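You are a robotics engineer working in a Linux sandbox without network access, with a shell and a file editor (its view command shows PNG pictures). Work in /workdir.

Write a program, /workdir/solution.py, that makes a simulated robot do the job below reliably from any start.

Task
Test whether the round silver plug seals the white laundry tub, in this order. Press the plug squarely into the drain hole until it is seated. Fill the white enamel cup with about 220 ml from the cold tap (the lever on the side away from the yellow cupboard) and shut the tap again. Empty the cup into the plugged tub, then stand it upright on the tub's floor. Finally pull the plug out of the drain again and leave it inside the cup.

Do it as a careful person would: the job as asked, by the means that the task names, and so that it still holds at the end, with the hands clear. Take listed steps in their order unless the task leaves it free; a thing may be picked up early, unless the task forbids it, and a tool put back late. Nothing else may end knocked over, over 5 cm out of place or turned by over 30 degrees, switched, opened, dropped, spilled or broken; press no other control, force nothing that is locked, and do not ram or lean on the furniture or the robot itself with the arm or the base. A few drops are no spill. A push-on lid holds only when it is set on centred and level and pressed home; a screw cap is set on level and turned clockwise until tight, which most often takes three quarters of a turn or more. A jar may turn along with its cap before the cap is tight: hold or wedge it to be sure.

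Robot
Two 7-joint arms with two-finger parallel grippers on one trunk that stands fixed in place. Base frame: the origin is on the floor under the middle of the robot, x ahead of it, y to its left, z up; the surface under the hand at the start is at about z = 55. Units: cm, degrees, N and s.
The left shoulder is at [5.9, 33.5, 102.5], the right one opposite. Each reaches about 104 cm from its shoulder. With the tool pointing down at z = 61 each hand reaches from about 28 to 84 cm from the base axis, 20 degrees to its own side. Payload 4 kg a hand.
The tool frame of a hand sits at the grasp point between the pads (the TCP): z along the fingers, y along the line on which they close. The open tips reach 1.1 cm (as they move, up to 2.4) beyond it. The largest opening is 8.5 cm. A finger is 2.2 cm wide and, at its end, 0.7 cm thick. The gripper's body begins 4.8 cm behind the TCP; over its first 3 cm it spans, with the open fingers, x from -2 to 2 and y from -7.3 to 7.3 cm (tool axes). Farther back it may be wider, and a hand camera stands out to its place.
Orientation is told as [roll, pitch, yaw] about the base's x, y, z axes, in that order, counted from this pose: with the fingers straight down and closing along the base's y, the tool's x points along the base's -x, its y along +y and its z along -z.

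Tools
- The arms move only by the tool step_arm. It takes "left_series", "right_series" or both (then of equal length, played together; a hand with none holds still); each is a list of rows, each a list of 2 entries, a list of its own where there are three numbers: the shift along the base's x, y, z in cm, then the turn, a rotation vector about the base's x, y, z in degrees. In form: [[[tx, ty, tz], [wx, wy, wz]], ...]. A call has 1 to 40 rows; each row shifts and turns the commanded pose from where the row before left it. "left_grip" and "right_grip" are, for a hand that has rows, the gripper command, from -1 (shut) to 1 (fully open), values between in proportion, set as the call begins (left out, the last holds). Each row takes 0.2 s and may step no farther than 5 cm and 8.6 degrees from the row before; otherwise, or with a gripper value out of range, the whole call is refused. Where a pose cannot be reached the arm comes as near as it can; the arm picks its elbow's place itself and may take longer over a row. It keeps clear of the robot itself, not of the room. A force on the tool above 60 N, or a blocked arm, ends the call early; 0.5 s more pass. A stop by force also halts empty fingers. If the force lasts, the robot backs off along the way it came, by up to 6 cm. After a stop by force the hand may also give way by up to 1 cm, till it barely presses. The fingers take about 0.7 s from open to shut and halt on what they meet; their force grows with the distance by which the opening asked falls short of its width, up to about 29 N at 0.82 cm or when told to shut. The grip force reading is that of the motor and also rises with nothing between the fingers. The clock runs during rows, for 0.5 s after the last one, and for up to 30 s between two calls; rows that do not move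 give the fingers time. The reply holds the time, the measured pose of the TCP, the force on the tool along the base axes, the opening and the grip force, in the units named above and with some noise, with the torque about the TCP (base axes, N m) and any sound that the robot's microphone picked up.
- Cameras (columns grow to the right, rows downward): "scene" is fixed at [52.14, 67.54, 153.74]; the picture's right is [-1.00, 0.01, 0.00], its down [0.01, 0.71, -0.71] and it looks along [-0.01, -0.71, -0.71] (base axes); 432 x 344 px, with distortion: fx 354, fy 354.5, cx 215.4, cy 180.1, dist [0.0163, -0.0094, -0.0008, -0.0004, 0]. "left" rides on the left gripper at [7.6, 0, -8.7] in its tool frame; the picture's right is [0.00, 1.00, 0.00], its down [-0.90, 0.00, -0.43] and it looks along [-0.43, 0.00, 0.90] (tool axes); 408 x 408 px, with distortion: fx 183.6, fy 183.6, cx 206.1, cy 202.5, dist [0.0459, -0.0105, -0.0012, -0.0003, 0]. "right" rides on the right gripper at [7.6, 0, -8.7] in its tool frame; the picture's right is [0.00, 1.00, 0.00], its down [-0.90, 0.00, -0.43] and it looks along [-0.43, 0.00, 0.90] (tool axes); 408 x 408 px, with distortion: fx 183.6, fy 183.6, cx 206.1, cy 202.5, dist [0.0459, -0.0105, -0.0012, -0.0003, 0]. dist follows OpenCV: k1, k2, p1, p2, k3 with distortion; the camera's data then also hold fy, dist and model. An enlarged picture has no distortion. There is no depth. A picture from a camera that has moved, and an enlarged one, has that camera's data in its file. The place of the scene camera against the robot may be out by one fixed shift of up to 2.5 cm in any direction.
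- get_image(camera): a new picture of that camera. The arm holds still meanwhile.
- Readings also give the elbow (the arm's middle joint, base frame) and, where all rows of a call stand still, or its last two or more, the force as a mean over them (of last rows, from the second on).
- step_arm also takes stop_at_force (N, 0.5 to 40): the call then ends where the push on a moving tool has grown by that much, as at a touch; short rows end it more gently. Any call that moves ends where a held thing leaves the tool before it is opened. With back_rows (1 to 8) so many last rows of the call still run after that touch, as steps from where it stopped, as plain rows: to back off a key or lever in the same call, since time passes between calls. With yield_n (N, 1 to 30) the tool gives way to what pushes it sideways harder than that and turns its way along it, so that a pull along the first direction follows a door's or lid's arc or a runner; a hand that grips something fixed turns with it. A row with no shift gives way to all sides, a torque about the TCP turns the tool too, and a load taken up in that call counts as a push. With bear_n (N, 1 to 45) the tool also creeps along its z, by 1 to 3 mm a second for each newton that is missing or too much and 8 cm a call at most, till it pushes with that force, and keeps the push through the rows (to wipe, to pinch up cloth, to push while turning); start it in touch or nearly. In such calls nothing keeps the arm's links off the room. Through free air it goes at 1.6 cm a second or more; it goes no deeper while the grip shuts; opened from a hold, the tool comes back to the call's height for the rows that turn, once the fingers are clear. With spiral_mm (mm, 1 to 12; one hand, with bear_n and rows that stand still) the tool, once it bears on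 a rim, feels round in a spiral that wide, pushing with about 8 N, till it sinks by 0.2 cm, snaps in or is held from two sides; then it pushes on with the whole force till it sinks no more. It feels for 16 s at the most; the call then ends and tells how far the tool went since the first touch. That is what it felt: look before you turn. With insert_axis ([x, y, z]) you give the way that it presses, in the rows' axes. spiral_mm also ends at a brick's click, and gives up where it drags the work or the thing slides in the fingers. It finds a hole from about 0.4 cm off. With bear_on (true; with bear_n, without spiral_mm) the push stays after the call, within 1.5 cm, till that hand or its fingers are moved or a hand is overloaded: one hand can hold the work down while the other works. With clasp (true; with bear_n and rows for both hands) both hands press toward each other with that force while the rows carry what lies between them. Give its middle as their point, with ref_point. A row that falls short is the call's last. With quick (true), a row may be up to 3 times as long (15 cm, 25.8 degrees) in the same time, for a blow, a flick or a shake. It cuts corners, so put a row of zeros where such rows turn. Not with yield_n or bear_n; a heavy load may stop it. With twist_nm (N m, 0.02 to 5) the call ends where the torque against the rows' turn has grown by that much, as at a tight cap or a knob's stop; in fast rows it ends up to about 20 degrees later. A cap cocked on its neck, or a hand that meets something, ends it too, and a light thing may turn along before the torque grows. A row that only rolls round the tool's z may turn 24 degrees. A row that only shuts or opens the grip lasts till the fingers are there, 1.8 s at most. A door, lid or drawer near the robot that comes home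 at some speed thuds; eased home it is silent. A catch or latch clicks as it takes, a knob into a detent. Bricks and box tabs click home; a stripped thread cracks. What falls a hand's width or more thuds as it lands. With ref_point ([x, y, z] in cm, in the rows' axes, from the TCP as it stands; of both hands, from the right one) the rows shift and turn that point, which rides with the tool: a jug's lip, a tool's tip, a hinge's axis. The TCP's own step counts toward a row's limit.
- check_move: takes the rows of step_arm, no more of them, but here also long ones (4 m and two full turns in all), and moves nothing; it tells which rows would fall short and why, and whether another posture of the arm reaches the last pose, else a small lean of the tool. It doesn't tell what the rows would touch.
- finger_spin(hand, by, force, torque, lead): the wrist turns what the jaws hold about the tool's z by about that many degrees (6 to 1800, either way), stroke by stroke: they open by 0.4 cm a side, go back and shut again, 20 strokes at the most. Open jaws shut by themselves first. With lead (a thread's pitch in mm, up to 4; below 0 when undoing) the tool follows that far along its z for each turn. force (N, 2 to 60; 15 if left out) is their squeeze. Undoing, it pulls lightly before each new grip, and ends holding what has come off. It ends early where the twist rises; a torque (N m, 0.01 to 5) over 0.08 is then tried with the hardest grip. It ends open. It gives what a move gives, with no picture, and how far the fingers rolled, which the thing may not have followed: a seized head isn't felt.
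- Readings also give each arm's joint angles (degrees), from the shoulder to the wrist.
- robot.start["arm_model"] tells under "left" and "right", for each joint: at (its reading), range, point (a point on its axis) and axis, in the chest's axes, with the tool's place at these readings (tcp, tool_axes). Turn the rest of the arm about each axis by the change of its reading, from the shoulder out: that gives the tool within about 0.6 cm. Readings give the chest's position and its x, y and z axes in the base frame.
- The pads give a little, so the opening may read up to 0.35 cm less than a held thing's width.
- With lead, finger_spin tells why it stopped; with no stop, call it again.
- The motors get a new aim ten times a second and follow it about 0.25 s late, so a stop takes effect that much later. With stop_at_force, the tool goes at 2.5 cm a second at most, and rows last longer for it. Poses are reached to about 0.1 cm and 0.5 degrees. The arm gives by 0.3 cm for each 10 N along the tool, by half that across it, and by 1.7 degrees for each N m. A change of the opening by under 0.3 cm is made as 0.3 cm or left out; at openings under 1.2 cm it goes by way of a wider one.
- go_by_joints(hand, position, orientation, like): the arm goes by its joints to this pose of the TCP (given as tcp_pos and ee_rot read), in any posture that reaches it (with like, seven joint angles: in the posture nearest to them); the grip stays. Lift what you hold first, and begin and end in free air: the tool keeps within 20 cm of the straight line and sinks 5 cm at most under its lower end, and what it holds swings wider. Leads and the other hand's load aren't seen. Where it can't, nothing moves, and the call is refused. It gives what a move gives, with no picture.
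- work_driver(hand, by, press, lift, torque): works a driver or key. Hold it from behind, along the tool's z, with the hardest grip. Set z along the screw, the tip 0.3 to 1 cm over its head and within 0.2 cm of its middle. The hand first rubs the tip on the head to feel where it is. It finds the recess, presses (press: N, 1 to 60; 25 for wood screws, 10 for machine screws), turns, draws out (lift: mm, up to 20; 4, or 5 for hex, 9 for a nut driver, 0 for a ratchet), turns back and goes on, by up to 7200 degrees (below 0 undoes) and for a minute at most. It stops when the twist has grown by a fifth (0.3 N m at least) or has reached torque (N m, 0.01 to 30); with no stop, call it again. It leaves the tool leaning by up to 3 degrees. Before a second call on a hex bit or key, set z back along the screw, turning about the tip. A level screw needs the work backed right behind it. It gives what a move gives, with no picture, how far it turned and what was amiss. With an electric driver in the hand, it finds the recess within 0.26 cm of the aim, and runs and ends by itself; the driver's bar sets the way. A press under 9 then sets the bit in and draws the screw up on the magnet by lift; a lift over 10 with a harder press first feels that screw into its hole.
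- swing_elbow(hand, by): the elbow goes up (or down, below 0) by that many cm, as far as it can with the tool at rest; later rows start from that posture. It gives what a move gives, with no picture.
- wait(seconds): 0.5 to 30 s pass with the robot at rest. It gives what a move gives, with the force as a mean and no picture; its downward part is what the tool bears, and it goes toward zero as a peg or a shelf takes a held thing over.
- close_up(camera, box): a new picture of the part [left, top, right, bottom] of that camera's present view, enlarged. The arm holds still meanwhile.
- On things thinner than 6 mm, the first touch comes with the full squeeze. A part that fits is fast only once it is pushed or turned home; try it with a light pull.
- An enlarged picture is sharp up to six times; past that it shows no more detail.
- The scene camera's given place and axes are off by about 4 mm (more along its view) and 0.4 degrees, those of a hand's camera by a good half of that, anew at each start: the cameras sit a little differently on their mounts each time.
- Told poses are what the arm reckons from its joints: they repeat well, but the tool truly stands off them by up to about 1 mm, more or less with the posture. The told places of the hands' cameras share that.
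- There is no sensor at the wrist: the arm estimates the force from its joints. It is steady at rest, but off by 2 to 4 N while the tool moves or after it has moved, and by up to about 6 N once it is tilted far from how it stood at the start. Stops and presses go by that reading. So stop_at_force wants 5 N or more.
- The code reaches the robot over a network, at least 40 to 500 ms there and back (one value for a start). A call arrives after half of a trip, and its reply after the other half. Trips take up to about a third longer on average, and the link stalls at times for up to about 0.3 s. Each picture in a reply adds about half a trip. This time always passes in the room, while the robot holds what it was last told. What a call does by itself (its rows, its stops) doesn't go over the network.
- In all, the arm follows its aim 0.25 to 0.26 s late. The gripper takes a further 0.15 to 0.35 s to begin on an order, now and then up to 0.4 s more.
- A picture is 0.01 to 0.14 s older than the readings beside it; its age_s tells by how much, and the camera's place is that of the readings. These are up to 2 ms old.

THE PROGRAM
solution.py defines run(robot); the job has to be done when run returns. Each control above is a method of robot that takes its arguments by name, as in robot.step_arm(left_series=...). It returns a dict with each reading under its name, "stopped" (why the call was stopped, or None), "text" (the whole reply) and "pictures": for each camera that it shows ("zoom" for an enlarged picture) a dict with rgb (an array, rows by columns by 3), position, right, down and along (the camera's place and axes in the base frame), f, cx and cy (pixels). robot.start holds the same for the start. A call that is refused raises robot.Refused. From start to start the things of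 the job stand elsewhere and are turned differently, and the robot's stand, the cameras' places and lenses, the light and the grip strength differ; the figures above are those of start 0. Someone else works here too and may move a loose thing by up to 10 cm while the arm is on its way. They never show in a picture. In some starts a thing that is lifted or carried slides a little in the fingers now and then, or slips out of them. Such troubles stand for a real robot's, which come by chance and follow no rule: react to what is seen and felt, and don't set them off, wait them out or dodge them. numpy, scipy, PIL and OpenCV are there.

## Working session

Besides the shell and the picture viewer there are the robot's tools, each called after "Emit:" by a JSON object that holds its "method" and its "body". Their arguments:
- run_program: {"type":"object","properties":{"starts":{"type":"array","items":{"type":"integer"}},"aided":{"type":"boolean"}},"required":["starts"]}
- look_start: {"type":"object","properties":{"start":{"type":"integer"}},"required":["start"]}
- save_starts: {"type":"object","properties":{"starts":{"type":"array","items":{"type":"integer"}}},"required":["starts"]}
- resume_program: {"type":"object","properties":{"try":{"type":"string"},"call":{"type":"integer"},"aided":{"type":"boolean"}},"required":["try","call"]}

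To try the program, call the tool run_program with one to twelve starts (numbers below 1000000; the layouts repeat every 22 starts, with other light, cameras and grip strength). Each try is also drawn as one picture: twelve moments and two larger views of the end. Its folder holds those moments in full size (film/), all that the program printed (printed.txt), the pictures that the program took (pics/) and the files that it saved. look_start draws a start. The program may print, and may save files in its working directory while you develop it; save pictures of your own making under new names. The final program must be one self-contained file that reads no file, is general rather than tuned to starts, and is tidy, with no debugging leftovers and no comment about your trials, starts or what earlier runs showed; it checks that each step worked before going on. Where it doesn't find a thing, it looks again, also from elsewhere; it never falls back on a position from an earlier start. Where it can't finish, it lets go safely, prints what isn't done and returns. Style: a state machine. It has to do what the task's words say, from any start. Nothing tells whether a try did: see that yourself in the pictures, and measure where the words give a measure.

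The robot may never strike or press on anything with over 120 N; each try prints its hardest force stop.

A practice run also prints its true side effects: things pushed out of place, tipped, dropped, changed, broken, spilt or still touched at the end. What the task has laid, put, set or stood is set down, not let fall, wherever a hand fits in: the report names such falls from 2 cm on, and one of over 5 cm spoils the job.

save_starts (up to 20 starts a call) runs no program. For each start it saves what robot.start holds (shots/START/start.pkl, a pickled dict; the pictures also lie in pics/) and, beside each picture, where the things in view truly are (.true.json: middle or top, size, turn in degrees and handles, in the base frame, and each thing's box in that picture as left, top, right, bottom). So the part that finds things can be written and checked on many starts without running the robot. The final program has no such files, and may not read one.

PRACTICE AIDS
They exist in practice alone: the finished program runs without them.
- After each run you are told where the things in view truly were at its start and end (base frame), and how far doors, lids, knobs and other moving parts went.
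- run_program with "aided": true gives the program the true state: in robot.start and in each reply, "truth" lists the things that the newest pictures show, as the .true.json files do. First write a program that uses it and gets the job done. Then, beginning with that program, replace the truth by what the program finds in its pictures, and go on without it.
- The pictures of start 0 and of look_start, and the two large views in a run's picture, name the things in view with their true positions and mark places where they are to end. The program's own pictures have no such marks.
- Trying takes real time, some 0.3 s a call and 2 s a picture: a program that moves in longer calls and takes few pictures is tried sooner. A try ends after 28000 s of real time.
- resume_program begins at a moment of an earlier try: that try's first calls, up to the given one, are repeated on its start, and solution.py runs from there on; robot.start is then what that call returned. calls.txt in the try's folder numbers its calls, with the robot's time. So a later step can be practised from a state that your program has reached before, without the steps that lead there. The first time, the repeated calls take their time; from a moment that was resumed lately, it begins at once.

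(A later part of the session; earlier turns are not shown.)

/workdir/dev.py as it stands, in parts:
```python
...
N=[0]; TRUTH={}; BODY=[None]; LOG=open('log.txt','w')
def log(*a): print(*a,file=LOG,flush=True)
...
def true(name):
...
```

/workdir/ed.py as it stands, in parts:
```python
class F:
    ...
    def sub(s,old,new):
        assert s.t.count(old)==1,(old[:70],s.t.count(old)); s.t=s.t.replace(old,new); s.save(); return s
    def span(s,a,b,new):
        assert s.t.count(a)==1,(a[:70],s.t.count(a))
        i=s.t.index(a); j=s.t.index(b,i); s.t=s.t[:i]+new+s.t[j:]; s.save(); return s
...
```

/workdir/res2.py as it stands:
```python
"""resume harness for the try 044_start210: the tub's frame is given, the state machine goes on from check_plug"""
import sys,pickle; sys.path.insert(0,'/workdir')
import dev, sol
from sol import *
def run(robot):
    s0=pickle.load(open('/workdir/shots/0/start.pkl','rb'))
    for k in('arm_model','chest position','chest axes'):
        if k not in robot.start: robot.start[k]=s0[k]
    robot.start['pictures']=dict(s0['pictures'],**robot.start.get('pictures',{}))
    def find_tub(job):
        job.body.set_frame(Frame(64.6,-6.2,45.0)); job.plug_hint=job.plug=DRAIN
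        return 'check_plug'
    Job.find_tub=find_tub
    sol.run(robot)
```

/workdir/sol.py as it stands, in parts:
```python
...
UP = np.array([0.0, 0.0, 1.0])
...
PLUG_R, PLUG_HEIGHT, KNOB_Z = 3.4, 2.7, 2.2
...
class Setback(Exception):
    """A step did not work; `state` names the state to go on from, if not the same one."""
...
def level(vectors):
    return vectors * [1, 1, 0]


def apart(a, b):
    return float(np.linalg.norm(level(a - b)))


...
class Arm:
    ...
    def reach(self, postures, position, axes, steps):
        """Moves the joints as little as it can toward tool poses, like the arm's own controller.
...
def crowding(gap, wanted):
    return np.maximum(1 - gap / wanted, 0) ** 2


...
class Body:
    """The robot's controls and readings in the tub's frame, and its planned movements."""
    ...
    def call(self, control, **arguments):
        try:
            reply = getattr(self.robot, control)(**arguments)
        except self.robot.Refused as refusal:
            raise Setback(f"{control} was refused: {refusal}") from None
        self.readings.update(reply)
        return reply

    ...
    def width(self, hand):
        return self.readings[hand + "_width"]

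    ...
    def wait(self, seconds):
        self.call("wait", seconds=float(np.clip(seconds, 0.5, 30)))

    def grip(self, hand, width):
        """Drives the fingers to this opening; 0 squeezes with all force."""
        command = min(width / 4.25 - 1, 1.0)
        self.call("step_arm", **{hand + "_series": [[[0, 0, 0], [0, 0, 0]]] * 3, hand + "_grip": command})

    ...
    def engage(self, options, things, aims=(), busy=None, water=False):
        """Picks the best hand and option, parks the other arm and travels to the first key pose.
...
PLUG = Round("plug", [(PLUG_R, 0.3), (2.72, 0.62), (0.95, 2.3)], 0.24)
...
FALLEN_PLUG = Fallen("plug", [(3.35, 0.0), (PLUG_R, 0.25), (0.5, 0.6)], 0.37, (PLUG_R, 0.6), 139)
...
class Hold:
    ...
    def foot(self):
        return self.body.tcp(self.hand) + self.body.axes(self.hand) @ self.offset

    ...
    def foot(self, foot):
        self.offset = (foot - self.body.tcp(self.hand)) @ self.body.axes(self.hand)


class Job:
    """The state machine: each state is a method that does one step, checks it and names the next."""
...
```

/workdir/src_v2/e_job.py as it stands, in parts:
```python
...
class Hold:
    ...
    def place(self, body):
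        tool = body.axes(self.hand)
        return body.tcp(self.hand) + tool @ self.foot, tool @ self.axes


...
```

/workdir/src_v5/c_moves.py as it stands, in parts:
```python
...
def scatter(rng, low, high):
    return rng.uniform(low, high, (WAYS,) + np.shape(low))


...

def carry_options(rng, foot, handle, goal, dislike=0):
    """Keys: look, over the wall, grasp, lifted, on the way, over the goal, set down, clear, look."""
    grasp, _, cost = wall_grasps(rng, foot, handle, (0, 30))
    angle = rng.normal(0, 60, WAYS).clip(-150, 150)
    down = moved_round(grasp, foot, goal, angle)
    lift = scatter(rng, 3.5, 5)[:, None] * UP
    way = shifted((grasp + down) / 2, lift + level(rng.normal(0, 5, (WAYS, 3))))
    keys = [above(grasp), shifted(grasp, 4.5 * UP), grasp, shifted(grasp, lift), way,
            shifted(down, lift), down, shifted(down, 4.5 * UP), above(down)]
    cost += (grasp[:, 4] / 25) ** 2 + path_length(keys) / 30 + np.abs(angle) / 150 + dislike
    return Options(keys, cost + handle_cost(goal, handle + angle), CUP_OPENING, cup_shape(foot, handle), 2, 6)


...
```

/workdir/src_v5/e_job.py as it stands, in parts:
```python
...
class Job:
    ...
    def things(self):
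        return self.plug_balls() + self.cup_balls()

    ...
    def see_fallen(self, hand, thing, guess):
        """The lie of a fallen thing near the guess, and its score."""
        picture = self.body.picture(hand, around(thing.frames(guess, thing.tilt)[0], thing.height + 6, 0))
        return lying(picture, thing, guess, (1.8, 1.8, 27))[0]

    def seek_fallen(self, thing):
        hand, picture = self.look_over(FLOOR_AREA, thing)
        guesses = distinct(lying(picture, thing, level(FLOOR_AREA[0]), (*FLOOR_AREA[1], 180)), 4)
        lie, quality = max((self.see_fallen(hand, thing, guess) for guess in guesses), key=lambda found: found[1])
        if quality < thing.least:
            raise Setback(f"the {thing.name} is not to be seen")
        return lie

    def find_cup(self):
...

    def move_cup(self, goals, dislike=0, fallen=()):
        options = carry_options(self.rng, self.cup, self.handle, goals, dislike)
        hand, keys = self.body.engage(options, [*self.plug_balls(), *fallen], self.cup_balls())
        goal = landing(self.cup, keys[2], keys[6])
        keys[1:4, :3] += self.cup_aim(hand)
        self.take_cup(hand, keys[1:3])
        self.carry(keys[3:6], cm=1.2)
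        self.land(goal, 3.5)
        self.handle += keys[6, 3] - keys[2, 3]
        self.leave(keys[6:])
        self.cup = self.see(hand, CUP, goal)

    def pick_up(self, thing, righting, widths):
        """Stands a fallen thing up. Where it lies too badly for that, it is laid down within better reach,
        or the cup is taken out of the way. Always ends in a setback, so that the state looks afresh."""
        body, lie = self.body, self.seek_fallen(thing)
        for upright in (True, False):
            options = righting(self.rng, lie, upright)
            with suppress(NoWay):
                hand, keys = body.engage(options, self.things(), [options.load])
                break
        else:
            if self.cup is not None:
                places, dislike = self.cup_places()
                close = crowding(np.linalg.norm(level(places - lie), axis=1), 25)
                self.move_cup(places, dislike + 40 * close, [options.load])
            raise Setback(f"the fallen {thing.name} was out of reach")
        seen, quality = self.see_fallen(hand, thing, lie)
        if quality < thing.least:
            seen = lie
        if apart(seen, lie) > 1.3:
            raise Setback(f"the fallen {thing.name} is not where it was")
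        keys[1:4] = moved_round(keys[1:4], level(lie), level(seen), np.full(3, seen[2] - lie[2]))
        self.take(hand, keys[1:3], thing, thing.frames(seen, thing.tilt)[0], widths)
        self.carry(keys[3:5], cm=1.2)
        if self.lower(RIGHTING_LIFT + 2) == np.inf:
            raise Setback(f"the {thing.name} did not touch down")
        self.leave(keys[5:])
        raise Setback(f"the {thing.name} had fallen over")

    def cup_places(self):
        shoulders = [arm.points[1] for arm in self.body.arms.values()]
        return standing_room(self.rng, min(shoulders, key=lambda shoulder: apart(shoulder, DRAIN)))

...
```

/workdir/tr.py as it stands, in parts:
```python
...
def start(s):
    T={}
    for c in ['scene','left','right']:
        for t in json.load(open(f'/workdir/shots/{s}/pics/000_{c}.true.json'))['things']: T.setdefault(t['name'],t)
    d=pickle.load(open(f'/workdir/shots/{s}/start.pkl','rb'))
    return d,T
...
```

View /workdir/runs/045_start210/film.png

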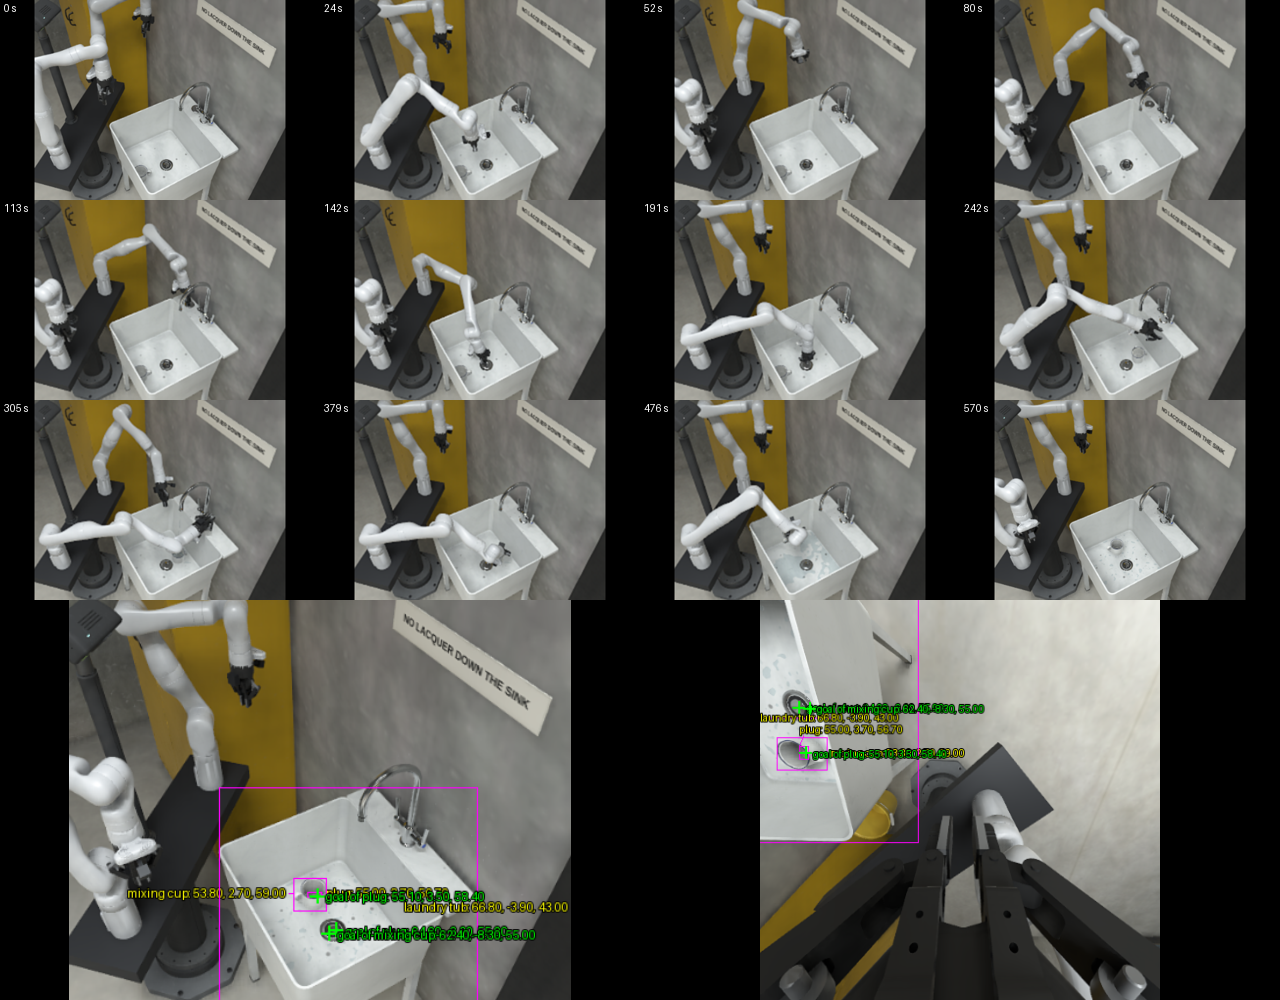

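Emit:
{"method": "run_program", "body": {"starts": [212,213,214,215,216,217,218,219,220,221,222,223], "aided": false}}

```text
start 212: the program ran to its end; ended at 447 s after 186 calls; force stops 0; side effects: none; picture: runs/046_start212/film.png
truly, at the start (base frame, cm): plug middle [69.5, 30.5, 87.3], turned -50.0 degrees; laundry tub plug hole top [64.6, -6.2, 55.0], turned -45.0 degrees; mixing cup middle [57.7, -13.3, 59.0], turned -47.0 degrees; laundry tub middle [66.8, -3.9, 43.0], turned -45.0 degrees; laundry tub inside top [62.4, -8.3, 55.0], turned -45.0 degrees; tap spout middle [78.3, 7.6, 113.0], turned to 0.0 degrees (shut 0.0, open 60.0); hot tap middle [79.3, 17.6, 93.1], turned to 0.0 degrees (shut 0.0, open 85.0)
truly, at the end (base frame, cm): plug middle [53.6, -0.9, 56.7], turned -92.0 degrees; laundry tub plug hole top [64.6, -6.2, 55.0], turned -45.0 degrees; mixing cup middle [54.7, 0.0, 59.0], turned 39.0 degrees; laundry tub middle [66.8, -3.9, 43.0], turned -45.0 degrees; laundry tub inside top [62.4, -8.3, 55.0], turned -45.0 degrees
truly, parts that move: tap spout turns from 0 (shut) to 60 (open) degrees: 0 at the start, 0 to 0 on the way, -0 at the end; hot tap turns from 0 (shut) to 85 (open) degrees: 0 at the start, 0 to 0 on the way, 0 at the end; cold tap turns from 0 (shut) to 85 (open) degrees: -0 at the start, -0 to 8.6 on the way, 0.1 at the end
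Setback in place_cup: the fingers missed the cup.
The cup holds about 223 ml.
Done: the plug lies in the cup, which stands upright in the tub.

start 213: the program ran to its end; ended at 422 s after 166 calls; force stops 0; side effects: none; picture: runs/046_start213/film.png
truly, at the start (base frame, cm): plug middle [72.5, 23.4, 87.3], turned -53.0 degrees; laundry tub plug hole top [64.6, -6.2, 55.0], turned -45.0 degrees; mixing cup middle [70.6, -26.9, 59.0], turned -62.0 degrees; laundry tub middle [66.8, -3.9, 43.0], turned -45.0 degrees; laundry tub inside top [62.4, -8.3, 55.0], turned -45.0 degrees
truly, at the end (base frame, cm): plug middle [56.4, 5.3, 56.7], turned -35.0 degrees; laundry tub plug hole top [64.6, -6.2, 55.0], turned -45.0 degrees; mixing cup middle [57.6, 6.1, 59.0], turned 37.0 degrees; laundry tub middle [66.8, -3.9, 43.0], turned -45.0 degrees; laundry tub inside top [62.4, -8.3, 55.0], turned -45.0 degrees
truly, parts that move: tap spout turns from 0 (shut) to 60 (open) degrees: 0 at the start, 0 to 0 on the way, 0 at the end; hot tap turns from 0 (shut) to 85 (open) degrees: 0 at the start, 0 to 0 on the way, 0 at the end; cold tap turns from 0 (shut) to 85 (open) degrees: -0 at the start, -0 to 9.1 on the way, 0 at the end
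The cup holds about 223 ml.
Done: the plug lies in the cup, which stands upright in the tub.

start 214: the program ran to its end; ended at 530 s after 191 calls; force stops 0; side effects: none; picture: runs/046_start214/film.png
truly, at the start (base frame, cm): plug middle [77.0, 14.4, 87.3], turned -135.0 degrees; laundry tub plug hole top [64.6, -6.2, 55.0], turned -45.0 degrees; mixing cup middle [69.4, -26.7, 59.0], turned 82.0 degrees; laundry tub middle [66.8, -3.9, 43.0], turned -45.0 degrees; laundry tub inside top [62.4, -8.3, 55.0], turned -45.0 degrees
truly, at the end (base frame, cm): plug middle [52.7, -13.6, 56.7], turned -154.0 degrees; laundry tub plug hole top [64.6, -6.2, 55.0], turned -45.0 degrees; mixing cup middle [51.2, -13.8, 59.0], turned -169.0 degrees; laundry tub middle [66.8, -3.9, 43.0], turned -45.0 degrees; laundry tub inside top [62.4, -8.3, 55.0], turned -45.0 degrees
truly, parts that move: tap spout turns from 0 (shut) to 60 (open) degrees: 0 at the start, 0 to 0 on the way, 0 at the end; hot tap turns from 0 (shut) to 85 (open) degrees: 0 at the start, 0 to 0 on the way, 0 at the end; cold tap turns from 0 (shut) to 85 (open) degrees: -0 at the start, -0 to 8.1 on the way, 0 at the end
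The cup holds about 221 ml.
Done: the plug lies in the cup, which stands upright in the tub.

start 215: the program ran to its end; ended at 459 s after 173 calls; force stops 0; side effects: none; picture: runs/046_start215/film.png
truly, at the start (base frame, cm): plug middle [72.1, 20.4, 87.3], turned 103.0 degrees; laundry tub plug hole top [64.6, -6.2, 55.0], turned -45.0 degrees; mixing cup middle [81.1, -9.3, 59.0], turned 56.0 degrees; laundry tub middle [66.8, -3.9, 43.0], turned -45.0 degrees; laundry tub inside top [62.4, -8.3, 55.0], turned -45.0 degrees
truly, at the end (base frame, cm): plug middle [66.0, -19.0, 56.7], turned 85.0 degrees; laundry tub plug hole top [64.6, -6.2, 55.0], turned -45.0 degrees; mixing cup middle [67.5, -18.1, 59.0], turned 26.0 degrees; laundry tub middle [66.8, -3.9, 43.0], turned -45.0 degrees; laundry tub inside top [62.4, -8.3, 55.0], turned -45.0 degrees
truly, parts that move: tap spout turns from 0 (shut) to 60 (open) degrees: 0 at the start, 0 to 0 on the way, 0 at the end; hot tap turns from 0 (shut) to 85 (open) degrees: 0 at the start, 0 to 0 on the way, 0 at the end; cold tap turns from 0 (shut) to 85 (open) degrees: -0 at the start, -0 to 6.9 on the way, 0 at the end
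The cup holds about 223 ml.
Done: the plug lies in the cup, which stands upright in the tub.

start 216: the program ran to its end; ended at 481 s after 179 calls; force stops 0; side effects: none; picture: runs/046_start216/film.png
truly, at the start (base frame, cm): plug middle [85.7, 11.9, 87.3], turned -111.0 degrees; laundry tub plug hole top [61.3, 0.0, 55.0], turned -90.0 degrees; mixing cup middle [45.4, 4.7, 59.0], turned -121.0 degrees; laundry tub middle [64.4, 0.0, 43.0], turned -90.0 degrees; laundry tub inside top [58.3, 0.0, 55.0], turned -90.0 degrees
truly, at the end (base frame, cm): plug middle [48.1, -7.7, 56.7], turned -140.0 degrees; laundry tub plug hole top [61.3, 0.0, 55.0], turned -90.0 degrees; mixing cup middle [46.6, -7.4, 59.0], turned 176.0 degrees; laundry tub middle [64.4, 0.0, 43.0], turned -90.0 degrees; laundry tub inside top [58.3, 0.0, 55.0], turned -90.0 degrees
truly, parts that move: tap spout turns from 0 (shut) to 60 (open) degrees: 0 at the start, 0 to 0 on the way, -0 at the end; cold tap turns from 0 (shut) to 85 (open) degrees: -0 at the start, -0 to 8.8 on the way, 0 at the end; hot tap turns from 0 (shut) to 85 (open) degrees: 0 at the start, 0 to 0 on the way, 0 at the end
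The cup holds about 221 ml.
Setback in stow_plug: the left hand did not get through: stopped in row 6 (left hand): the held thing left the tool; the commanded pose is now the measured one.
Done: the plug lies in the cup, which stands upright in the tub.

start 217: the program ran to its end; ended at 781 s after 440 calls; force stops 0; side effects: none; picture: runs/046_start217/film.png
truly, at the start (base frame, cm): plug middle [72.7, 23.1, 87.3], turned -40.0 degrees; laundry tub plug hole top [64.6, -6.2, 55.0], turned -45.0 degrees; mixing cup middle [65.2, -22.6, 59.0], turned -22.0 degrees; laundry tub middle [66.8, -3.9, 43.0], turned -45.0 degrees; laundry tub inside top [62.4, -8.3, 55.0], turned -45.0 degrees; tap spout middle [78.3, 7.6, 113.0], turned to 0.0 degrees (shut 0.0, open 60.0)
truly, at the end (base frame, cm): plug middle [62.2, -13.2, 58.5], turned -97.0 degrees; laundry tub plug hole top [64.6, -6.2, 55.0], turned -45.0 degrees; mixing cup middle [60.4, -21.2, 59.0], turned -78.0 degrees; laundry tub middle [66.8, -3.9, 43.0], turned -45.0 degrees; laundry tub inside top [62.4, -8.3, 55.0], turned -45.0 degrees
truly, parts that move: tap spout turns from 0 (shut) to 60 (open) degrees: 0 at the start, 0 to 0 on the way, 0 at the end; cold tap turns from 0 (shut) to 85 (open) degrees: -0 at the start, -0 to 7.3 on the way, 0 at the end; hot tap turns from 0 (shut) to 85 (open) degrees: 0 at the start, 0 to 0 on the way, 0 at the end
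Setback in place_plug: the left hand did not get through: stopped in row 9 (left hand): the held thing left the tool; the commanded pose is now the measured one.
The cup holds about 221 ml.
Setback in stow_plug: the right hand did not get through: stopped in row 9 (right hand): the held thing left the tool; the commanded pose is now the measured one.
Setback in stow_plug: the plug is not to be seen.
Setback in stow_plug: the plug is not to be seen.
Setback in stow_plug: the plug is not to be seen.
Setback in stow_plug: the plug is not to be seen.
Setback in stow_plug: the plug is not to be seen.
Setback in stow_plug: the plug is not to be seen.
Not done: leave the plug in the cup, with the hands clear.

start 218: the program ran to its end; ended at 539 s after 213 calls; force stops 0; side effects: none; picture: runs/046_start218/film.png
truly, at the start (base frame, cm): plug middle [84.9, 2.3, 87.3], turned -66.0 degrees; laundry tub plug hole top [56.3, -5.0, 55.0], turned -90.0 degrees; mixing cup middle [52.4, -16.2, 59.0], turned 146.0 degrees; laundry tub middle [59.5, -5.0, 43.0], turned -90.0 degrees; laundry tub inside top [53.3, -5.0, 55.0], turned -90.0 degrees; tap spout middle [75.7, -5.0, 113.0], turned to 0.0 degrees (shut 0.0, open 60.0)
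truly, at the end (base frame, cm): plug middle [60.9, -16.6, 56.7], turned -116.0 degrees; laundry tub plug hole top [56.3, -5.0, 55.0], turned -90.0 degrees; mixing cup middle [61.2, -15.0, 59.0], turned 81.0 degrees; laundry tub middle [59.5, -5.0, 43.0], turned -90.0 degrees; laundry tub inside top [53.3, -5.0, 55.0], turned -90.0 degrees
truly, parts that move: tap spout turns from 0 (shut) to 60 (open) degrees: 0 at the start, 0 to 0 on the way, 0 at the end; hot tap turns from 0 (shut) to 85 (open) degrees: 0 at the start, 0 to 0 on the way, 0 at the end; cold tap turns from 0 (shut) to 85 (open) degrees: -0 at the start, -0 to 8 on the way, 0 at the end
The cup holds about 223 ml.
Done: the plug lies in the cup, which stands upright in the tub.

start 219: the program ran to its end; ended at 450 s after 180 calls; force stops 0; side effects: none; picture: runs/046_start219/film.png
truly, at the start (base frame, cm): plug middle [37.6, 65.5, 87.3], turned -99.0 degrees; laundry tub plug hole top [55.0, 41.3, 55.0], turned 0.0 degrees; mixing cup middle [46.9, 38.6, 59.0], turned -76.0 degrees; laundry tub middle [55.0, 44.4, 43.0], turned 0.0 degrees; laundry tub inside top [55.0, 38.3, 55.0], turned 0.0 degrees; tap spout middle [55.0, 60.7, 113.0], turned to 0.0 degrees (shut 0.0, open 60.0); hot tap middle [48.7, 68.5, 93.1], turned to 0.0 degrees (shut 0.0, open 85.0); cold tap middle [61.4, 68.5, 93.1], turned to -0.0 degrees (shut 0.0, open 85.0)
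truly, at the end (base frame, cm): plug middle [67.0, 45.6, 56.7], turned -103.0 degrees; laundry tub plug hole top [55.0, 41.3, 55.0], turned 0.0 degrees; mixing cup middle [65.6, 46.2, 59.0], turned 154.0 degrees; laundry tub middle [55.0, 44.4, 43.0], turned 0.0 degrees; laundry tub inside top [55.0, 38.3, 55.0], turned 0.0 degrees; tap spout middle [55.0, 60.7, 113.0], turned to 0.0 degrees (shut 0.0, open 60.0)
truly, parts that move: tap spout turns from 0 (shut) to 60 (open) degrees: 0 at the start, 0 to 0 on the way, 0 at the end; hot tap turns from 0 (shut) to 85 (open) degrees: 0 at the start, 0 to 0 on the way, 0 at the end; cold tap turns from 0 (shut) to 85 (open) degrees: -0 at the start, -0 to 7 on the way, 0 at the end
The cup holds about 221 ml.
Done: the plug lies in the cup, which stands upright in the tub.

start 220: the program ran to its end; ended at 402 s after 148 calls; force stops 0; side effects: none; picture: runs/046_start220/film.png
truly, at the start (base frame, cm): plug middle [77.6, 10.1, 87.3], turned -138.0 degrees; laundry tub plug hole top [51.3, 0.0, 55.0], turned -90.0 degrees; mixing cup middle [58.4, -11.0, 59.0], turned -158.0 degrees; laundry tub middle [54.4, 0.0, 43.0], turned -90.0 degrees; laundry tub inside top [48.3, 0.0, 55.0], turned -90.0 degrees; tap spout middle [70.7, 0.0, 113.0], turned to 0.0 degrees (shut 0.0, open 60.0); hot tap middle [78.5, 6.4, 93.1], turned to 0.0 degrees (shut 0.0, open 85.0); cold tap middle [78.5, -6.4, 93.1], turned to -0.0 degrees (shut 0.0, open 85.0)
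truly, at the end (base frame, cm): plug middle [40.2, -7.6, 56.7], turned -131.0 degrees; laundry tub plug hole top [51.3, 0.0, 55.0], turned -90.0 degrees; mixing cup middle [39.6, -9.0, 59.0], turned -117.0 degrees; laundry tub middle [54.4, 0.0, 43.0], turned -90.0 degrees; laundry tub inside top [48.3, 0.0, 55.0], turned -90.0 degrees
truly, parts that move: tap spout turns from 0 (shut) to 60 (open) degrees: 0 at the start, 0 to 0 on the way, -0 at the end; hot tap turns from 0 (shut) to 85 (open) degrees: 0 at the start, 0 to 0 on the way, 0 at the end; cold tap turns from 0 (shut) to 85 (open) degrees: -0 at the start, -0 to 8.3 on the way, 0 at the end
The cup holds about 218 ml.
Done: the plug lies in the cup, which stands upright in the tub.

start 221: the program ran to its end; ended at 434 s after 166 calls; force stops 0; side effects: none; picture: runs/046_start221/film.png
truly, at the start (base frame, cm): plug middle [69.1, 25.5, 87.3], turned -122.0 degrees; laundry tub plug hole top [64.6, -6.2, 55.0], turned -45.0 degrees; mixing cup middle [76.8, -11.7, 59.0], turned 117.0 degrees; laundry tub middle [66.8, -3.9, 43.0], turned -45.0 degrees; laundry tub inside top [62.4, -8.3, 55.0], turned -45.0 degrees
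truly, at the end (base frame, cm): plug middle [50.7, -1.3, 56.7], turned -123.0 degrees; laundry tub plug hole top [64.6, -6.2, 55.0], turned -45.0 degrees; mixing cup middle [49.5, -0.3, 59.0], turned 148.0 degrees; laundry tub middle [66.8, -3.9, 43.0], turned -45.0 degrees; laundry tub inside top [62.4, -8.3, 55.0], turned -45.0 degrees
truly, parts that move: tap spout turns from 0 (shut) to 60 (open) degrees: 0 at the start, 0 to 0 on the way, 0 at the end; hot tap turns from 0 (shut) to 85 (open) degrees: 0 at the start, 0 to 0 on the way, 0 at the end; cold tap turns from 0 (shut) to 85 (open) degrees: -0 at the start, -0 to 9.2 on the way, 0.1 at the end
The cup holds about 223 ml.
Done: the plug lies in the cup, which stands upright in the tub.

start 222: the program ran to its end; ended at 580 s after 217 calls; force stops 0; side effects: none; picture: runs/046_start222/film.png
truly, at the start (base frame, cm): plug middle [70.1, 35.1, 87.3], turned -165.0 degrees; laundry tub plug hole top [64.6, 0.9, 55.0], turned -45.0 degrees; mixing cup middle [63.5, 9.5, 59.0], turned 30.0 degrees; laundry tub middle [66.8, 3.1, 43.0], turned -45.0 degrees; laundry tub inside top [62.4, -1.2, 55.0], turned -45.0 degrees; tap spout middle [78.3, 14.6, 113.0], turned to 0.0 degrees (shut 0.0, open 60.0)
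truly, at the end (base frame, cm): plug middle [56.2, 12.1, 56.7], turned -163.0 degrees; laundry tub plug hole top [64.6, 0.9, 55.0], turned -45.0 degrees; mixing cup middle [57.7, 12.9, 59.0], turned 26.0 degrees; laundry tub middle [66.8, 3.1, 43.0], turned -45.0 degrees; laundry tub inside top [62.4, -1.2, 55.0], turned -45.0 degrees
truly, parts that move: tap spout turns from 0 (shut) to 60 (open) degrees: 0 at the start, 0 to 0 on the way, 0 at the end; cold tap turns from 0 (shut) to 85 (open) degrees: -0 at the start, -0 to 8.1 on the way, 0.2 at the end; hot tap turns from 0 (shut) to 85 (open) degrees: 0 at the start, 0 to 0 on the way, 0 at the end
Setback in place_plug: the left hand did not get through: stopped in row 6 (left hand): the held thing left the tool; the commanded pose is now the measured one.
The cup holds about 223 ml.
Done: the plug lies in the cup, which stands upright in the tub.

start 223: the program ran to its end; ended at 516 s after 183 calls; force stops 0; side effects: none; picture: runs/046_start223/film.png
truly, at the start (base frame, cm): plug middle [80.2, 12.9, 87.3], turned -152.0 degrees; laundry tub plug hole top [56.3, -5.0, 55.0], turned -90.0 degrees; mixing cup middle [68.0, -5.6, 59.0], turned -77.0 degrees; laundry tub middle [59.4, -5.0, 43.0], turned -90.0 degrees; laundry tub inside top [53.3, -5.0, 55.0], turned -90.0 degrees; tap spout middle [75.7, -5.0, 113.0], turned to 0.0 degrees (shut 0.0, open 60.0)
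truly, at the end (base frame, cm): plug middle [58.6, -19.6, 56.7], turned -151.0 degrees; laundry tub plug hole top [56.3, -5.0, 55.0], turned -90.0 degrees; mixing cup middle [58.8, -21.0, 59.0], turned -90.0 degrees; laundry tub middle [59.4, -5.0, 43.0], turned -90.0 degrees; laundry tub inside top [53.3, -5.0, 55.0], turned -90.0 degrees
truly, parts that move: tap spout turns from 0 (shut) to 60 (open) degrees: 0 at the start, 0 to 0 on the way, 0 at the end; cold tap turns from 0 (shut) to 85 (open) degrees: -0 at the start, -0 to 8.1 on the way, 0 at the end; hot tap turns from 0 (shut) to 85 (open) degrees: 0 at the start, 0 to 0 on the way, 0 at the end
Setback in place_plug: the fingers missed the plug.
The cup holds about 221 ml.
Done: the plug lies in the cup, which stands upright in the tub.
```

```bash
cd /workdir && python3 - <<'E'
import glob,cv2,numpy as np
fs=sorted(glob.glob('runs/046_start217/pics/*_zoom.png'))
print(len(fs),[f[-12:-9] for f in fs])
E
awk '{print $1,$2,$4}' runs/046_start217/calls.txt | sed -n 160,260p | tr '\n' ';'
```

```text
191 ['007', '008', '009', '013', '014', '017', '018', '030', '045', '046', '052', '062', '069', '082', '086', '095', '107', '110', '124', '129', '142', '155', '157', '161', '163', '166', '168', '171', '173', '176', '178', '180', '182', '185', '188', '196', '204', '223', '226', '228', '232', '242', '243', '244', '245', '255', '256', '257', '258', '265', '266', '267', '268', '275', '276', '277', '278', '281', '282', '283', '284', '286', '287', '288', '289', '290', '298', '299', '300', '301', '304', '305', '306', '307', '310', '311', '312', '313', '318', '319', '320', '321', '324', '325', '326', '327', '329', '330', '331', '332', '333', '335', '336', '337', '338', '342', '343', '344', '345', '349', '350', '351',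 '352', '357', '358', '359', '360', '363', '364', '365', '366', '368', '369', '370', '371', '372', '376', '377', '378', '379', '382', '383', '384', '385', '387', '388', '389', '390', '394', '395', '396', '397', '400', '401', '402', '403', '405', '406', '408', '409', '410', '413', '414', '415', '416', '419', '420', '421', '422', '426', '427', '428', '429', '433', '434', '435', '436', '440', '441', '442', '443', '445', '446', '447', '448', '449', '451', '452', '453', '454', '457', '458', '459', '460', '463', '464', '465', '466', '470', '471', '472', '473', '477', '478', '479', '480', '482', '483', '484', '485', '486']
160 374.7 go_by_joints;161 374.8 close_up;162 380.8 step_arm;163 383.0 go_by_joints;164 384.9 go_by_joints;165 388.2 go_by_joints;166 391.7 go_by_joints;167 395.1 go_by_joints;168 395.3 close_up;169 400.2 step_arm;170 402.0 step_arm;171 403.8 step_arm;172 407.6 step_arm;173 416.2 step_arm;174 423.8 step_arm;175 426.4 wait;176 434.9 step_arm;177 436.7 step_arm;178 440.1 step_arm;179 441.1 step_arm;180 445.4 step_arm;181 447.0 step_arm;182 447.8 step_arm;183 450.4 step_arm;184 450.5 close_up;185 453.2 step_arm;186 454.9 go_by_joints;187 455.0 close_up;188 458.8 go_by_joints;189 458.9 close_up;190 462.8 step_arm;191 466.4 go_by_joints;192 469.8 go_by_joints;193 469.9 close_up;194 475.0 step_arm;195 476.8 step_arm;196 479.1 step_arm;197 481.4 step_arm;198 483.2 step_arm;199 487.4 step_arm;200 489.8 step_arm;201 491.3 go_by_joints;202 491.4 close_up;203 491.9 close_up;204 492.1 close_up;205 492.4 close_up;206 495.7 go_by_joints;207 498.1 go_by_joints;208 500.4 go_by_joints;209 503.1 go_by_joints;210 505.9 go_by_joints;211 507.6 go_by_joints;212 509.2 go_by_joints;213 511.0 go_by_joints;214 511.1 close_up;215 511.4 close_up;216 511.6 close_up;217 511.8 close_up;218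 514.3 go_by_joints;219 516.1 go_by_joints;220 517.8 go_by_joints;221 519.6 go_by_joints;222 521.6 go_by_joints;223 523.6 go_by_joints;224 523.6 close_up;225 523.9 close_up;226 524.1 close_up;227 524.4 close_up;228 527.4 go_by_joints;229 529.2 go_by_joints;230 531.0 go_by_joints;231 533.1 go_by_joints;232 535.1 go_by_joints;233 535.2 close_up;234 535.4 close_up;235 535.6 close_up;236 535.8 close_up;237 538.1 go_by_joints;238 540.0 go_by_joints;239 540.1 close_up;240 540.4 close_up;241 540.6 close_up;242 540.8 close_up;243 544.8 go_by_joints;244 544.9 close_up;245 547.9 close_up;246 548.2 close_up;247 548.6 close_up;248 548.9 close_up;249 552.4 go_by_joints;250 554.1 go_by_joints;251 556.4 go_by_joints;252 559.1 go_by_joints;253 561.6 go_by_joints;254 564.1 go_by_joints;255 564.2 close_up;256 564.7 close_up;257 565.0 close_up;258 565.2 close_up;259 569.8 go_by_joints;260 573.5 go_by_joints;
```

View /workdir/runs/046_start217/film.png

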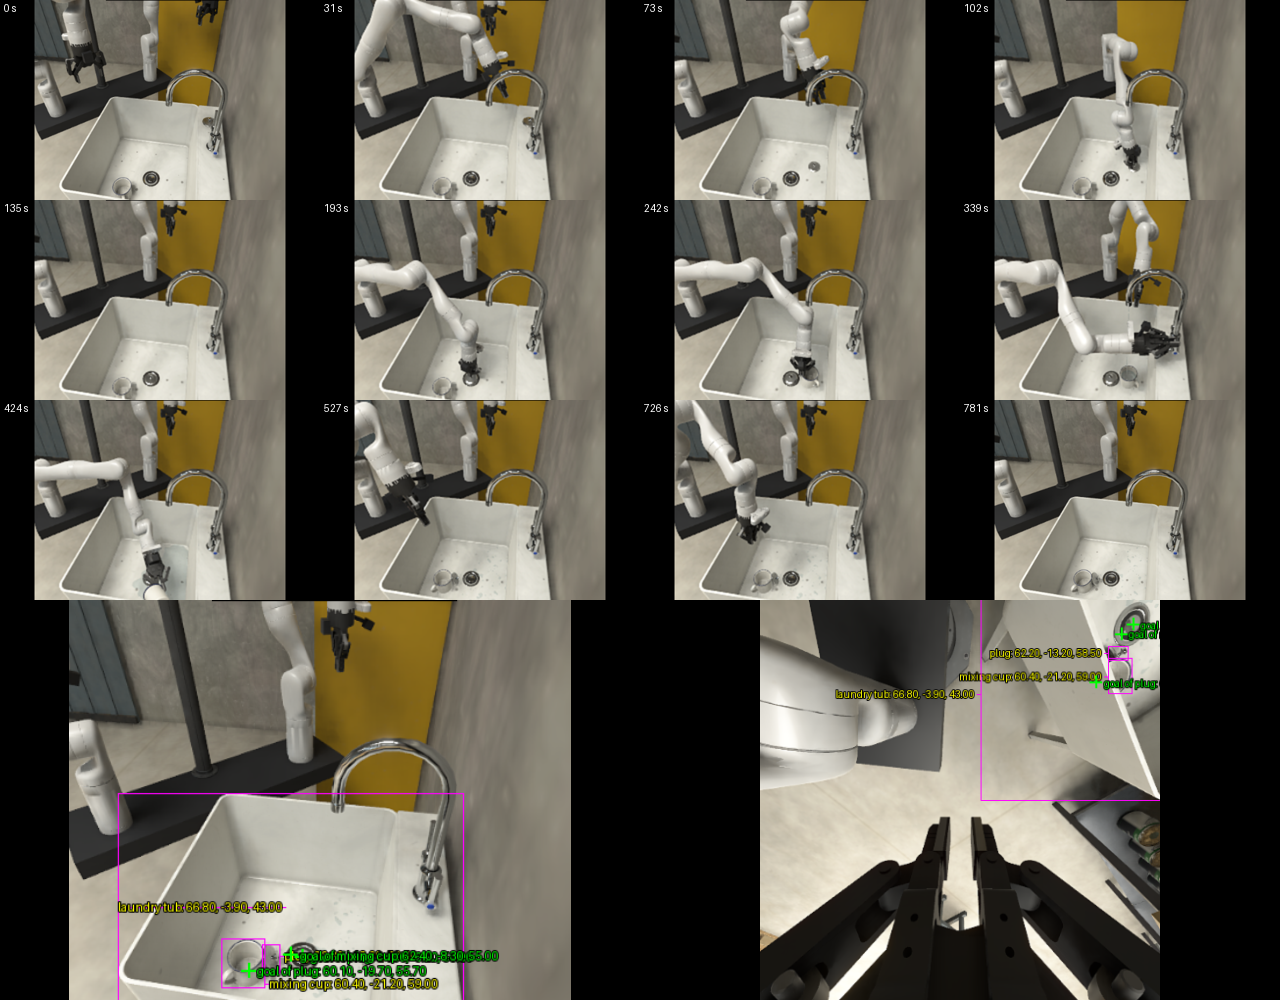

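```bash
cd /workdir && python3 - <<'E'
import glob,cv2,numpy as np
ims=[]
for n in ['232','242','243','244','245','281','282','286','287','288','298','299','324','329','330']:
    im=cv2.resize(cv2.imread('runs/046_start217/pics/%s_zoom.png'%n),(300,300),interpolation=cv2.INTER_AREA); cv2.putText(im,n,(5,20),0,.7,(0,255,0),2); ims.append(im)
cv2.imwrite('v/a.png',np.vstack([np.hstack(ims[i:i+5]) for i in range(0,len(ims),5)]))
E
```

```text
(no output)
```

View /workdir/v/a.png

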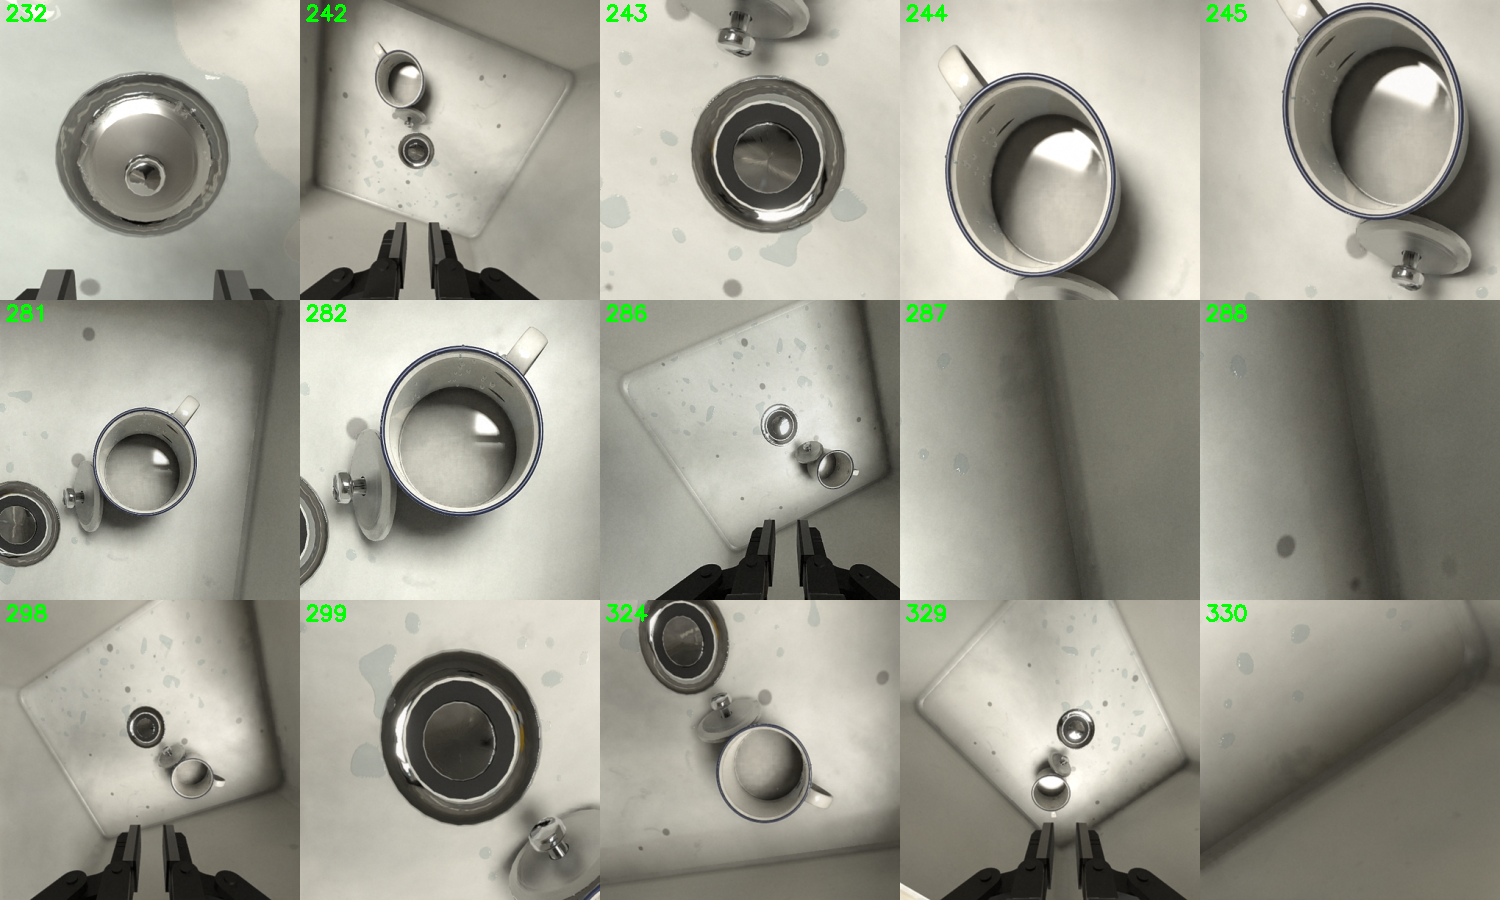

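```bash
cd /workdir && python3 - <<'E'
from ed import F
F('src/c_moves.py').sub('''def carry_options(rng, foot, handle, goal, dislike=0):''','''def carry_options(rng, foot, handle, goal, dislike, height):''').sub(
'''    lift = scatter(rng, 3.5, 5)[:, None] * UP
''','''    lift = scatter(rng, height, height + 1.5)[:, None] * UP
''')
f=F('src/e_job.py')
f.sub('''    def move_cup(self, goals, dislike=0, fallen=()):
        options = carry_options(self.rng, self.cup, self.handle, goals, dislike)
''','''    def move_cup(self, goals, dislike=0, height=3.5, fallen=()):
        options = carry_options(self.rng, self.cup, self.handle, goals, dislike, height)
''')
f.sub('''    def seek_fallen(self, thing):
''','''    def seek_fallen(self, thing):
        """The lie of a fallen thing anywhere on the tub's floor, or None."""
''')
f.sub('''        if quality < thing.least:
            raise Setback(f"the {thing.name} is not to be seen")
        return lie
''','''        return lie if quality >= thing.least else None
''')
f.span('''    def pick_up(self, thing, righting, widths):''','''        seen, quality = self.see_fallen(hand, thing, lie)''','''    def take_cup_away(self, place, fallen=()):
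        """Lifts the cup higher than a plug on its edge, and stands it well away from this place."""
        goals, dislike = self.cup_places()
        close = crowding(np.linalg.norm(level(goals - place), axis=1), 25)
        self.move_cup(goals, dislike + 40 * close, 2 * PLUG_R + 0.7, fallen)

    def pick_up(self, thing, righting, widths):
        """Stands a fallen thing up or, where it lies too badly for that, lays it down within better reach.
        The cup is taken away where it may hide, prop up or block the plug. Always ends in a setback,
        so that the state looks afresh."""
        body, lie = self.body, self.seek_fallen(thing)
        if lie is None:
            if thing is FALLEN_PLUG:
                self.take_cup_away(self.cup)
            raise Setback(f"the {thing.name} was not to be seen")
        for upright in (True, False):
            options = righting(self.rng, lie, upright)
            with suppress(NoWay):
                hand, keys = body.engage(options, self.things(), [options.load])
                break
        else:
            if thing is FALLEN_PLUG:
                self.take_cup_away(lie, [options.load])
            raise Setback(f"the fallen {thing.name} was out of reach")
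''')
E
python3 build.py; awk 'length>120' sol.py; cat drop2.py; python3 dry.py 3 1 12 14
```

```text
import sys; sys.path.insert(0,'/workdir')
import dev, sol, numpy as np
from dev import log,true,TRUTH
from sol import *
S=dict(job=None,done=set())
_init=Job.__init__
def init(self,robot):
    _init(self,robot); S['job']=self; S['rng']=np.random.default_rng(int(abs(robot.start['left_tcp_pos'][0])*100+robot.start['left_tcp_pos'][2]*1000))
Job.__init__=init
_step=Body.step
def step(self,hand,shifts,turns,**o):
    job=S['job']; h=job.hold
    if not h or o: return _step(self,hand,shifts,turns,**o)
    f=sys._getframe(); names=[]
    while f: names.append(f.f_code.co_name); f=f.f_back
    kind=next((n for n in names if n in('pick_up','move_plug','empty_cup')),None)
    if 'carry' not in names or kind in(None,'pick_up') or kind in S['done']: return _step(self,hand,shifts,turns,**o)
    if kind=='move_plug':
        x=h.foot[0]+np.cumsum(shifts[:,0])
        if x.min()>12 or h.foot[2]<70: return _step(self,hand,shifts,turns,**o)
        k=int(np.argmax(x<=12))
    else:
        if len(h.trail)!=3: return _step(self,hand,shifts,turns,**o)
        k=int(len(shifts)*S['rng'].uniform(0.45,0.8))
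    S['done'].add(kind); k=max(k,1)
    _step(self,hand,shifts[:k],turns[:k]); z=h.foot.copy()
    rest=np.vstack([shifts[k:k+3],np.zeros((2,3))]); rt=np.vstack([turns[k:k+3],np.zeros((2,3))])
    _step(self,hand,rest,rt,**{hand+'_grip':(self.width(hand)+(0.5 if kind=='move_plug' else 2.5))/4.25-1})
    self.wait(2); self.grip(hand,0)
    for c in('scene',hand): self.call('get_image',camera=c)
    log('DROP',kind,'from',z,'now',true(h.thing.name),'n',dev.N[0],'w',self.width(hand))
    return 'the held thing left the tool' if self.width(hand)<0.3 else _step(self,hand,shifts[k+3:],turns[k+3:]) if len(shifts)>k+3 else None
Body.step=step
12 cpu 27 t 378 {'MOVE cup [-17.2  -6.5  55. ]': 1} {} Done: the plug lies in the cup, which st
14 cpu 35 t 382 {'MOVE cup [-11.3  -3.4  55. ]': 1} {} Done: the plug lies in the cup, which st
```

```bash
cd /workdir && sed -e "s/044_start210/046_start217/; s/check_plug/stow_plug/g; s/job.plug_hint=job.plug=DRAIN/job.plug_hint=DRAIN; job.pours=1/" res2.py > res3.py && cat res3.py && printf "import sys; sys.path.insert(0,'/workdir')\nfrom res3 import run\n" > solution.py
cat > drop3.py <<'E'
"""practice harness: the plug is let fall on its way to the cup, up to three times; filling and pouring are skipped"""
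import sys; sys.path.insert(0,'/workdir')
import dev, sol, numpy as np
from dev import log,true,TRUTH
from sol import *
S=dict(job=None,left=3); sol.ATTEMPTS=14
_init=Job.__init__
def init(self,robot):
    _init(self,robot); S['job']=self; S['rng']=np.random.default_rng(int(abs(robot.start['left_tcp_pos'][0])*100+robot.start['left_tcp_pos'][2]*1000))
Job.__init__=init
def press_plug(job):
    job.move_cup(*job.cup_places()); return 'stow_plug'
Job.press_plug=press_plug
_step=Body.step
def step(self,hand,shifts,turns,**o):
    job=S['job']; h=job.hold
    if not h or o or h.thing is not PLUG or not S['left']: return _step(self,hand,shifts,turns,**o)
    f=sys._getframe(); names=[]
    while f: names.append(f.f_code.co_name); f=f.f_back
    if 'carry' not in names or 'stow_plug' not in names or len(h.trail)!=2: return _step(self,hand,shifts,turns,**o)
    d=np.linalg.norm(level(h.foot+np.cumsum(shifts,0)-job.cup),axis=1)
    k=max(int(np.argmax(d<S['rng'].uniform(5.5,10))),1); S['left']-=1
    _step(self,hand,shifts[:k],turns[:k]); z=h.foot.copy()
    rest=np.vstack([shifts[k:k+3]*0.4,np.zeros((2,3))]); rt=np.vstack([turns[k:k+3]*0.4,np.zeros((2,3))])
    _step(self,hand,rest,rt,**{hand+'_grip':(self.width(hand)+0.9)/4.25-1})
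    self.wait(2); self.grip(hand,0); self.call('get_image',camera=hand)
    log('DROP at %.1f from the cup'%apart(z,job.cup),'now',true('plug'),'cup',job.cup,'n',dev.N[0],'w',self.width(hand))
    return 'the held thing left the tool'
Body.step=step
E
```

```text
"""resume harness for the try 046_start217: the tub's frame is given, the state machine goes on from stow_plug"""
import sys,pickle; sys.path.insert(0,'/workdir')
import dev, sol
from sol import *
def run(robot):
    s0=pickle.load(open('/workdir/shots/0/start.pkl','rb'))
    for k in('arm_model','chest position','chest axes'):
        if k not in robot.start: robot.start[k]=s0[k]
    robot.start['pictures']=dict(s0['pictures'],**robot.start.get('pictures',{}))
    def find_tub(job):
        job.body.set_frame(Frame(64.6,-6.2,45.0)); job.plug_hint=DRAIN; job.pours=1
        return 'stow_plug'
    Job.find_tub=find_tub
    sol.run(robot)
```

Emit:
{"method": "resume_program", "body": {"try": "046_start217", "call": 200, "aided": false}}

```text
start 217: the program ran to its end; ended at 620 s after 75 calls; force stops 0; side effects: none; picture: runs/047_start217/film.png
truly, at the start (base frame, cm): plug middle [72.7, 23.1, 87.3], turned -40.0 degrees; laundry tub plug hole top [64.6, -6.2, 55.0], turned -45.0 degrees; mixing cup middle [65.2, -22.6, 59.0], turned -22.0 degrees; laundry tub middle [66.8, -3.9, 43.0], turned -45.0 degrees; laundry tub inside top [62.4, -8.3, 55.0], turned -45.0 degrees; tap spout middle [78.3, 7.6, 113.0], turned to 0.0 degrees (shut 0.0, open 60.0)
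truly, at the end (base frame, cm): plug middle [52.4, 2.2, 56.7], turned -111.0 degrees; laundry tub plug hole top [64.6, -6.2, 55.0], turned -45.0 degrees; mixing cup middle [51.1, 1.7, 59.0], turned -152.0 degrees; laundry tub middle [66.8, -3.9, 43.0], turned -45.0 degrees; laundry tub inside top [62.4, -8.3, 55.0], turned -45.0 degrees
truly, parts that move: tap spout turns from 0 (shut) to 60 (open) degrees: 0 at the start, 0 to 0 on the way, 0 at the end; cold tap turns from 0 (shut) to 85 (open) degrees: -0 at the start, -0 to 7.3 on the way, 0 at the end; hot tap turns from 0 (shut) to 85 (open) degrees: 0 at the start, 0 to 0 on the way, 0 at the end
Setback in stow_plug: the plug was not to be seen.
Done: the plug lies in the cup, which stands upright in the tub.
```

```bash
cd /workdir && cp sol.py solution_v6.py && printf "import sys; sys.path.insert(0,'/workdir')\nfrom drop3 import run\n" > solution.py
```

```text
(no output)
```

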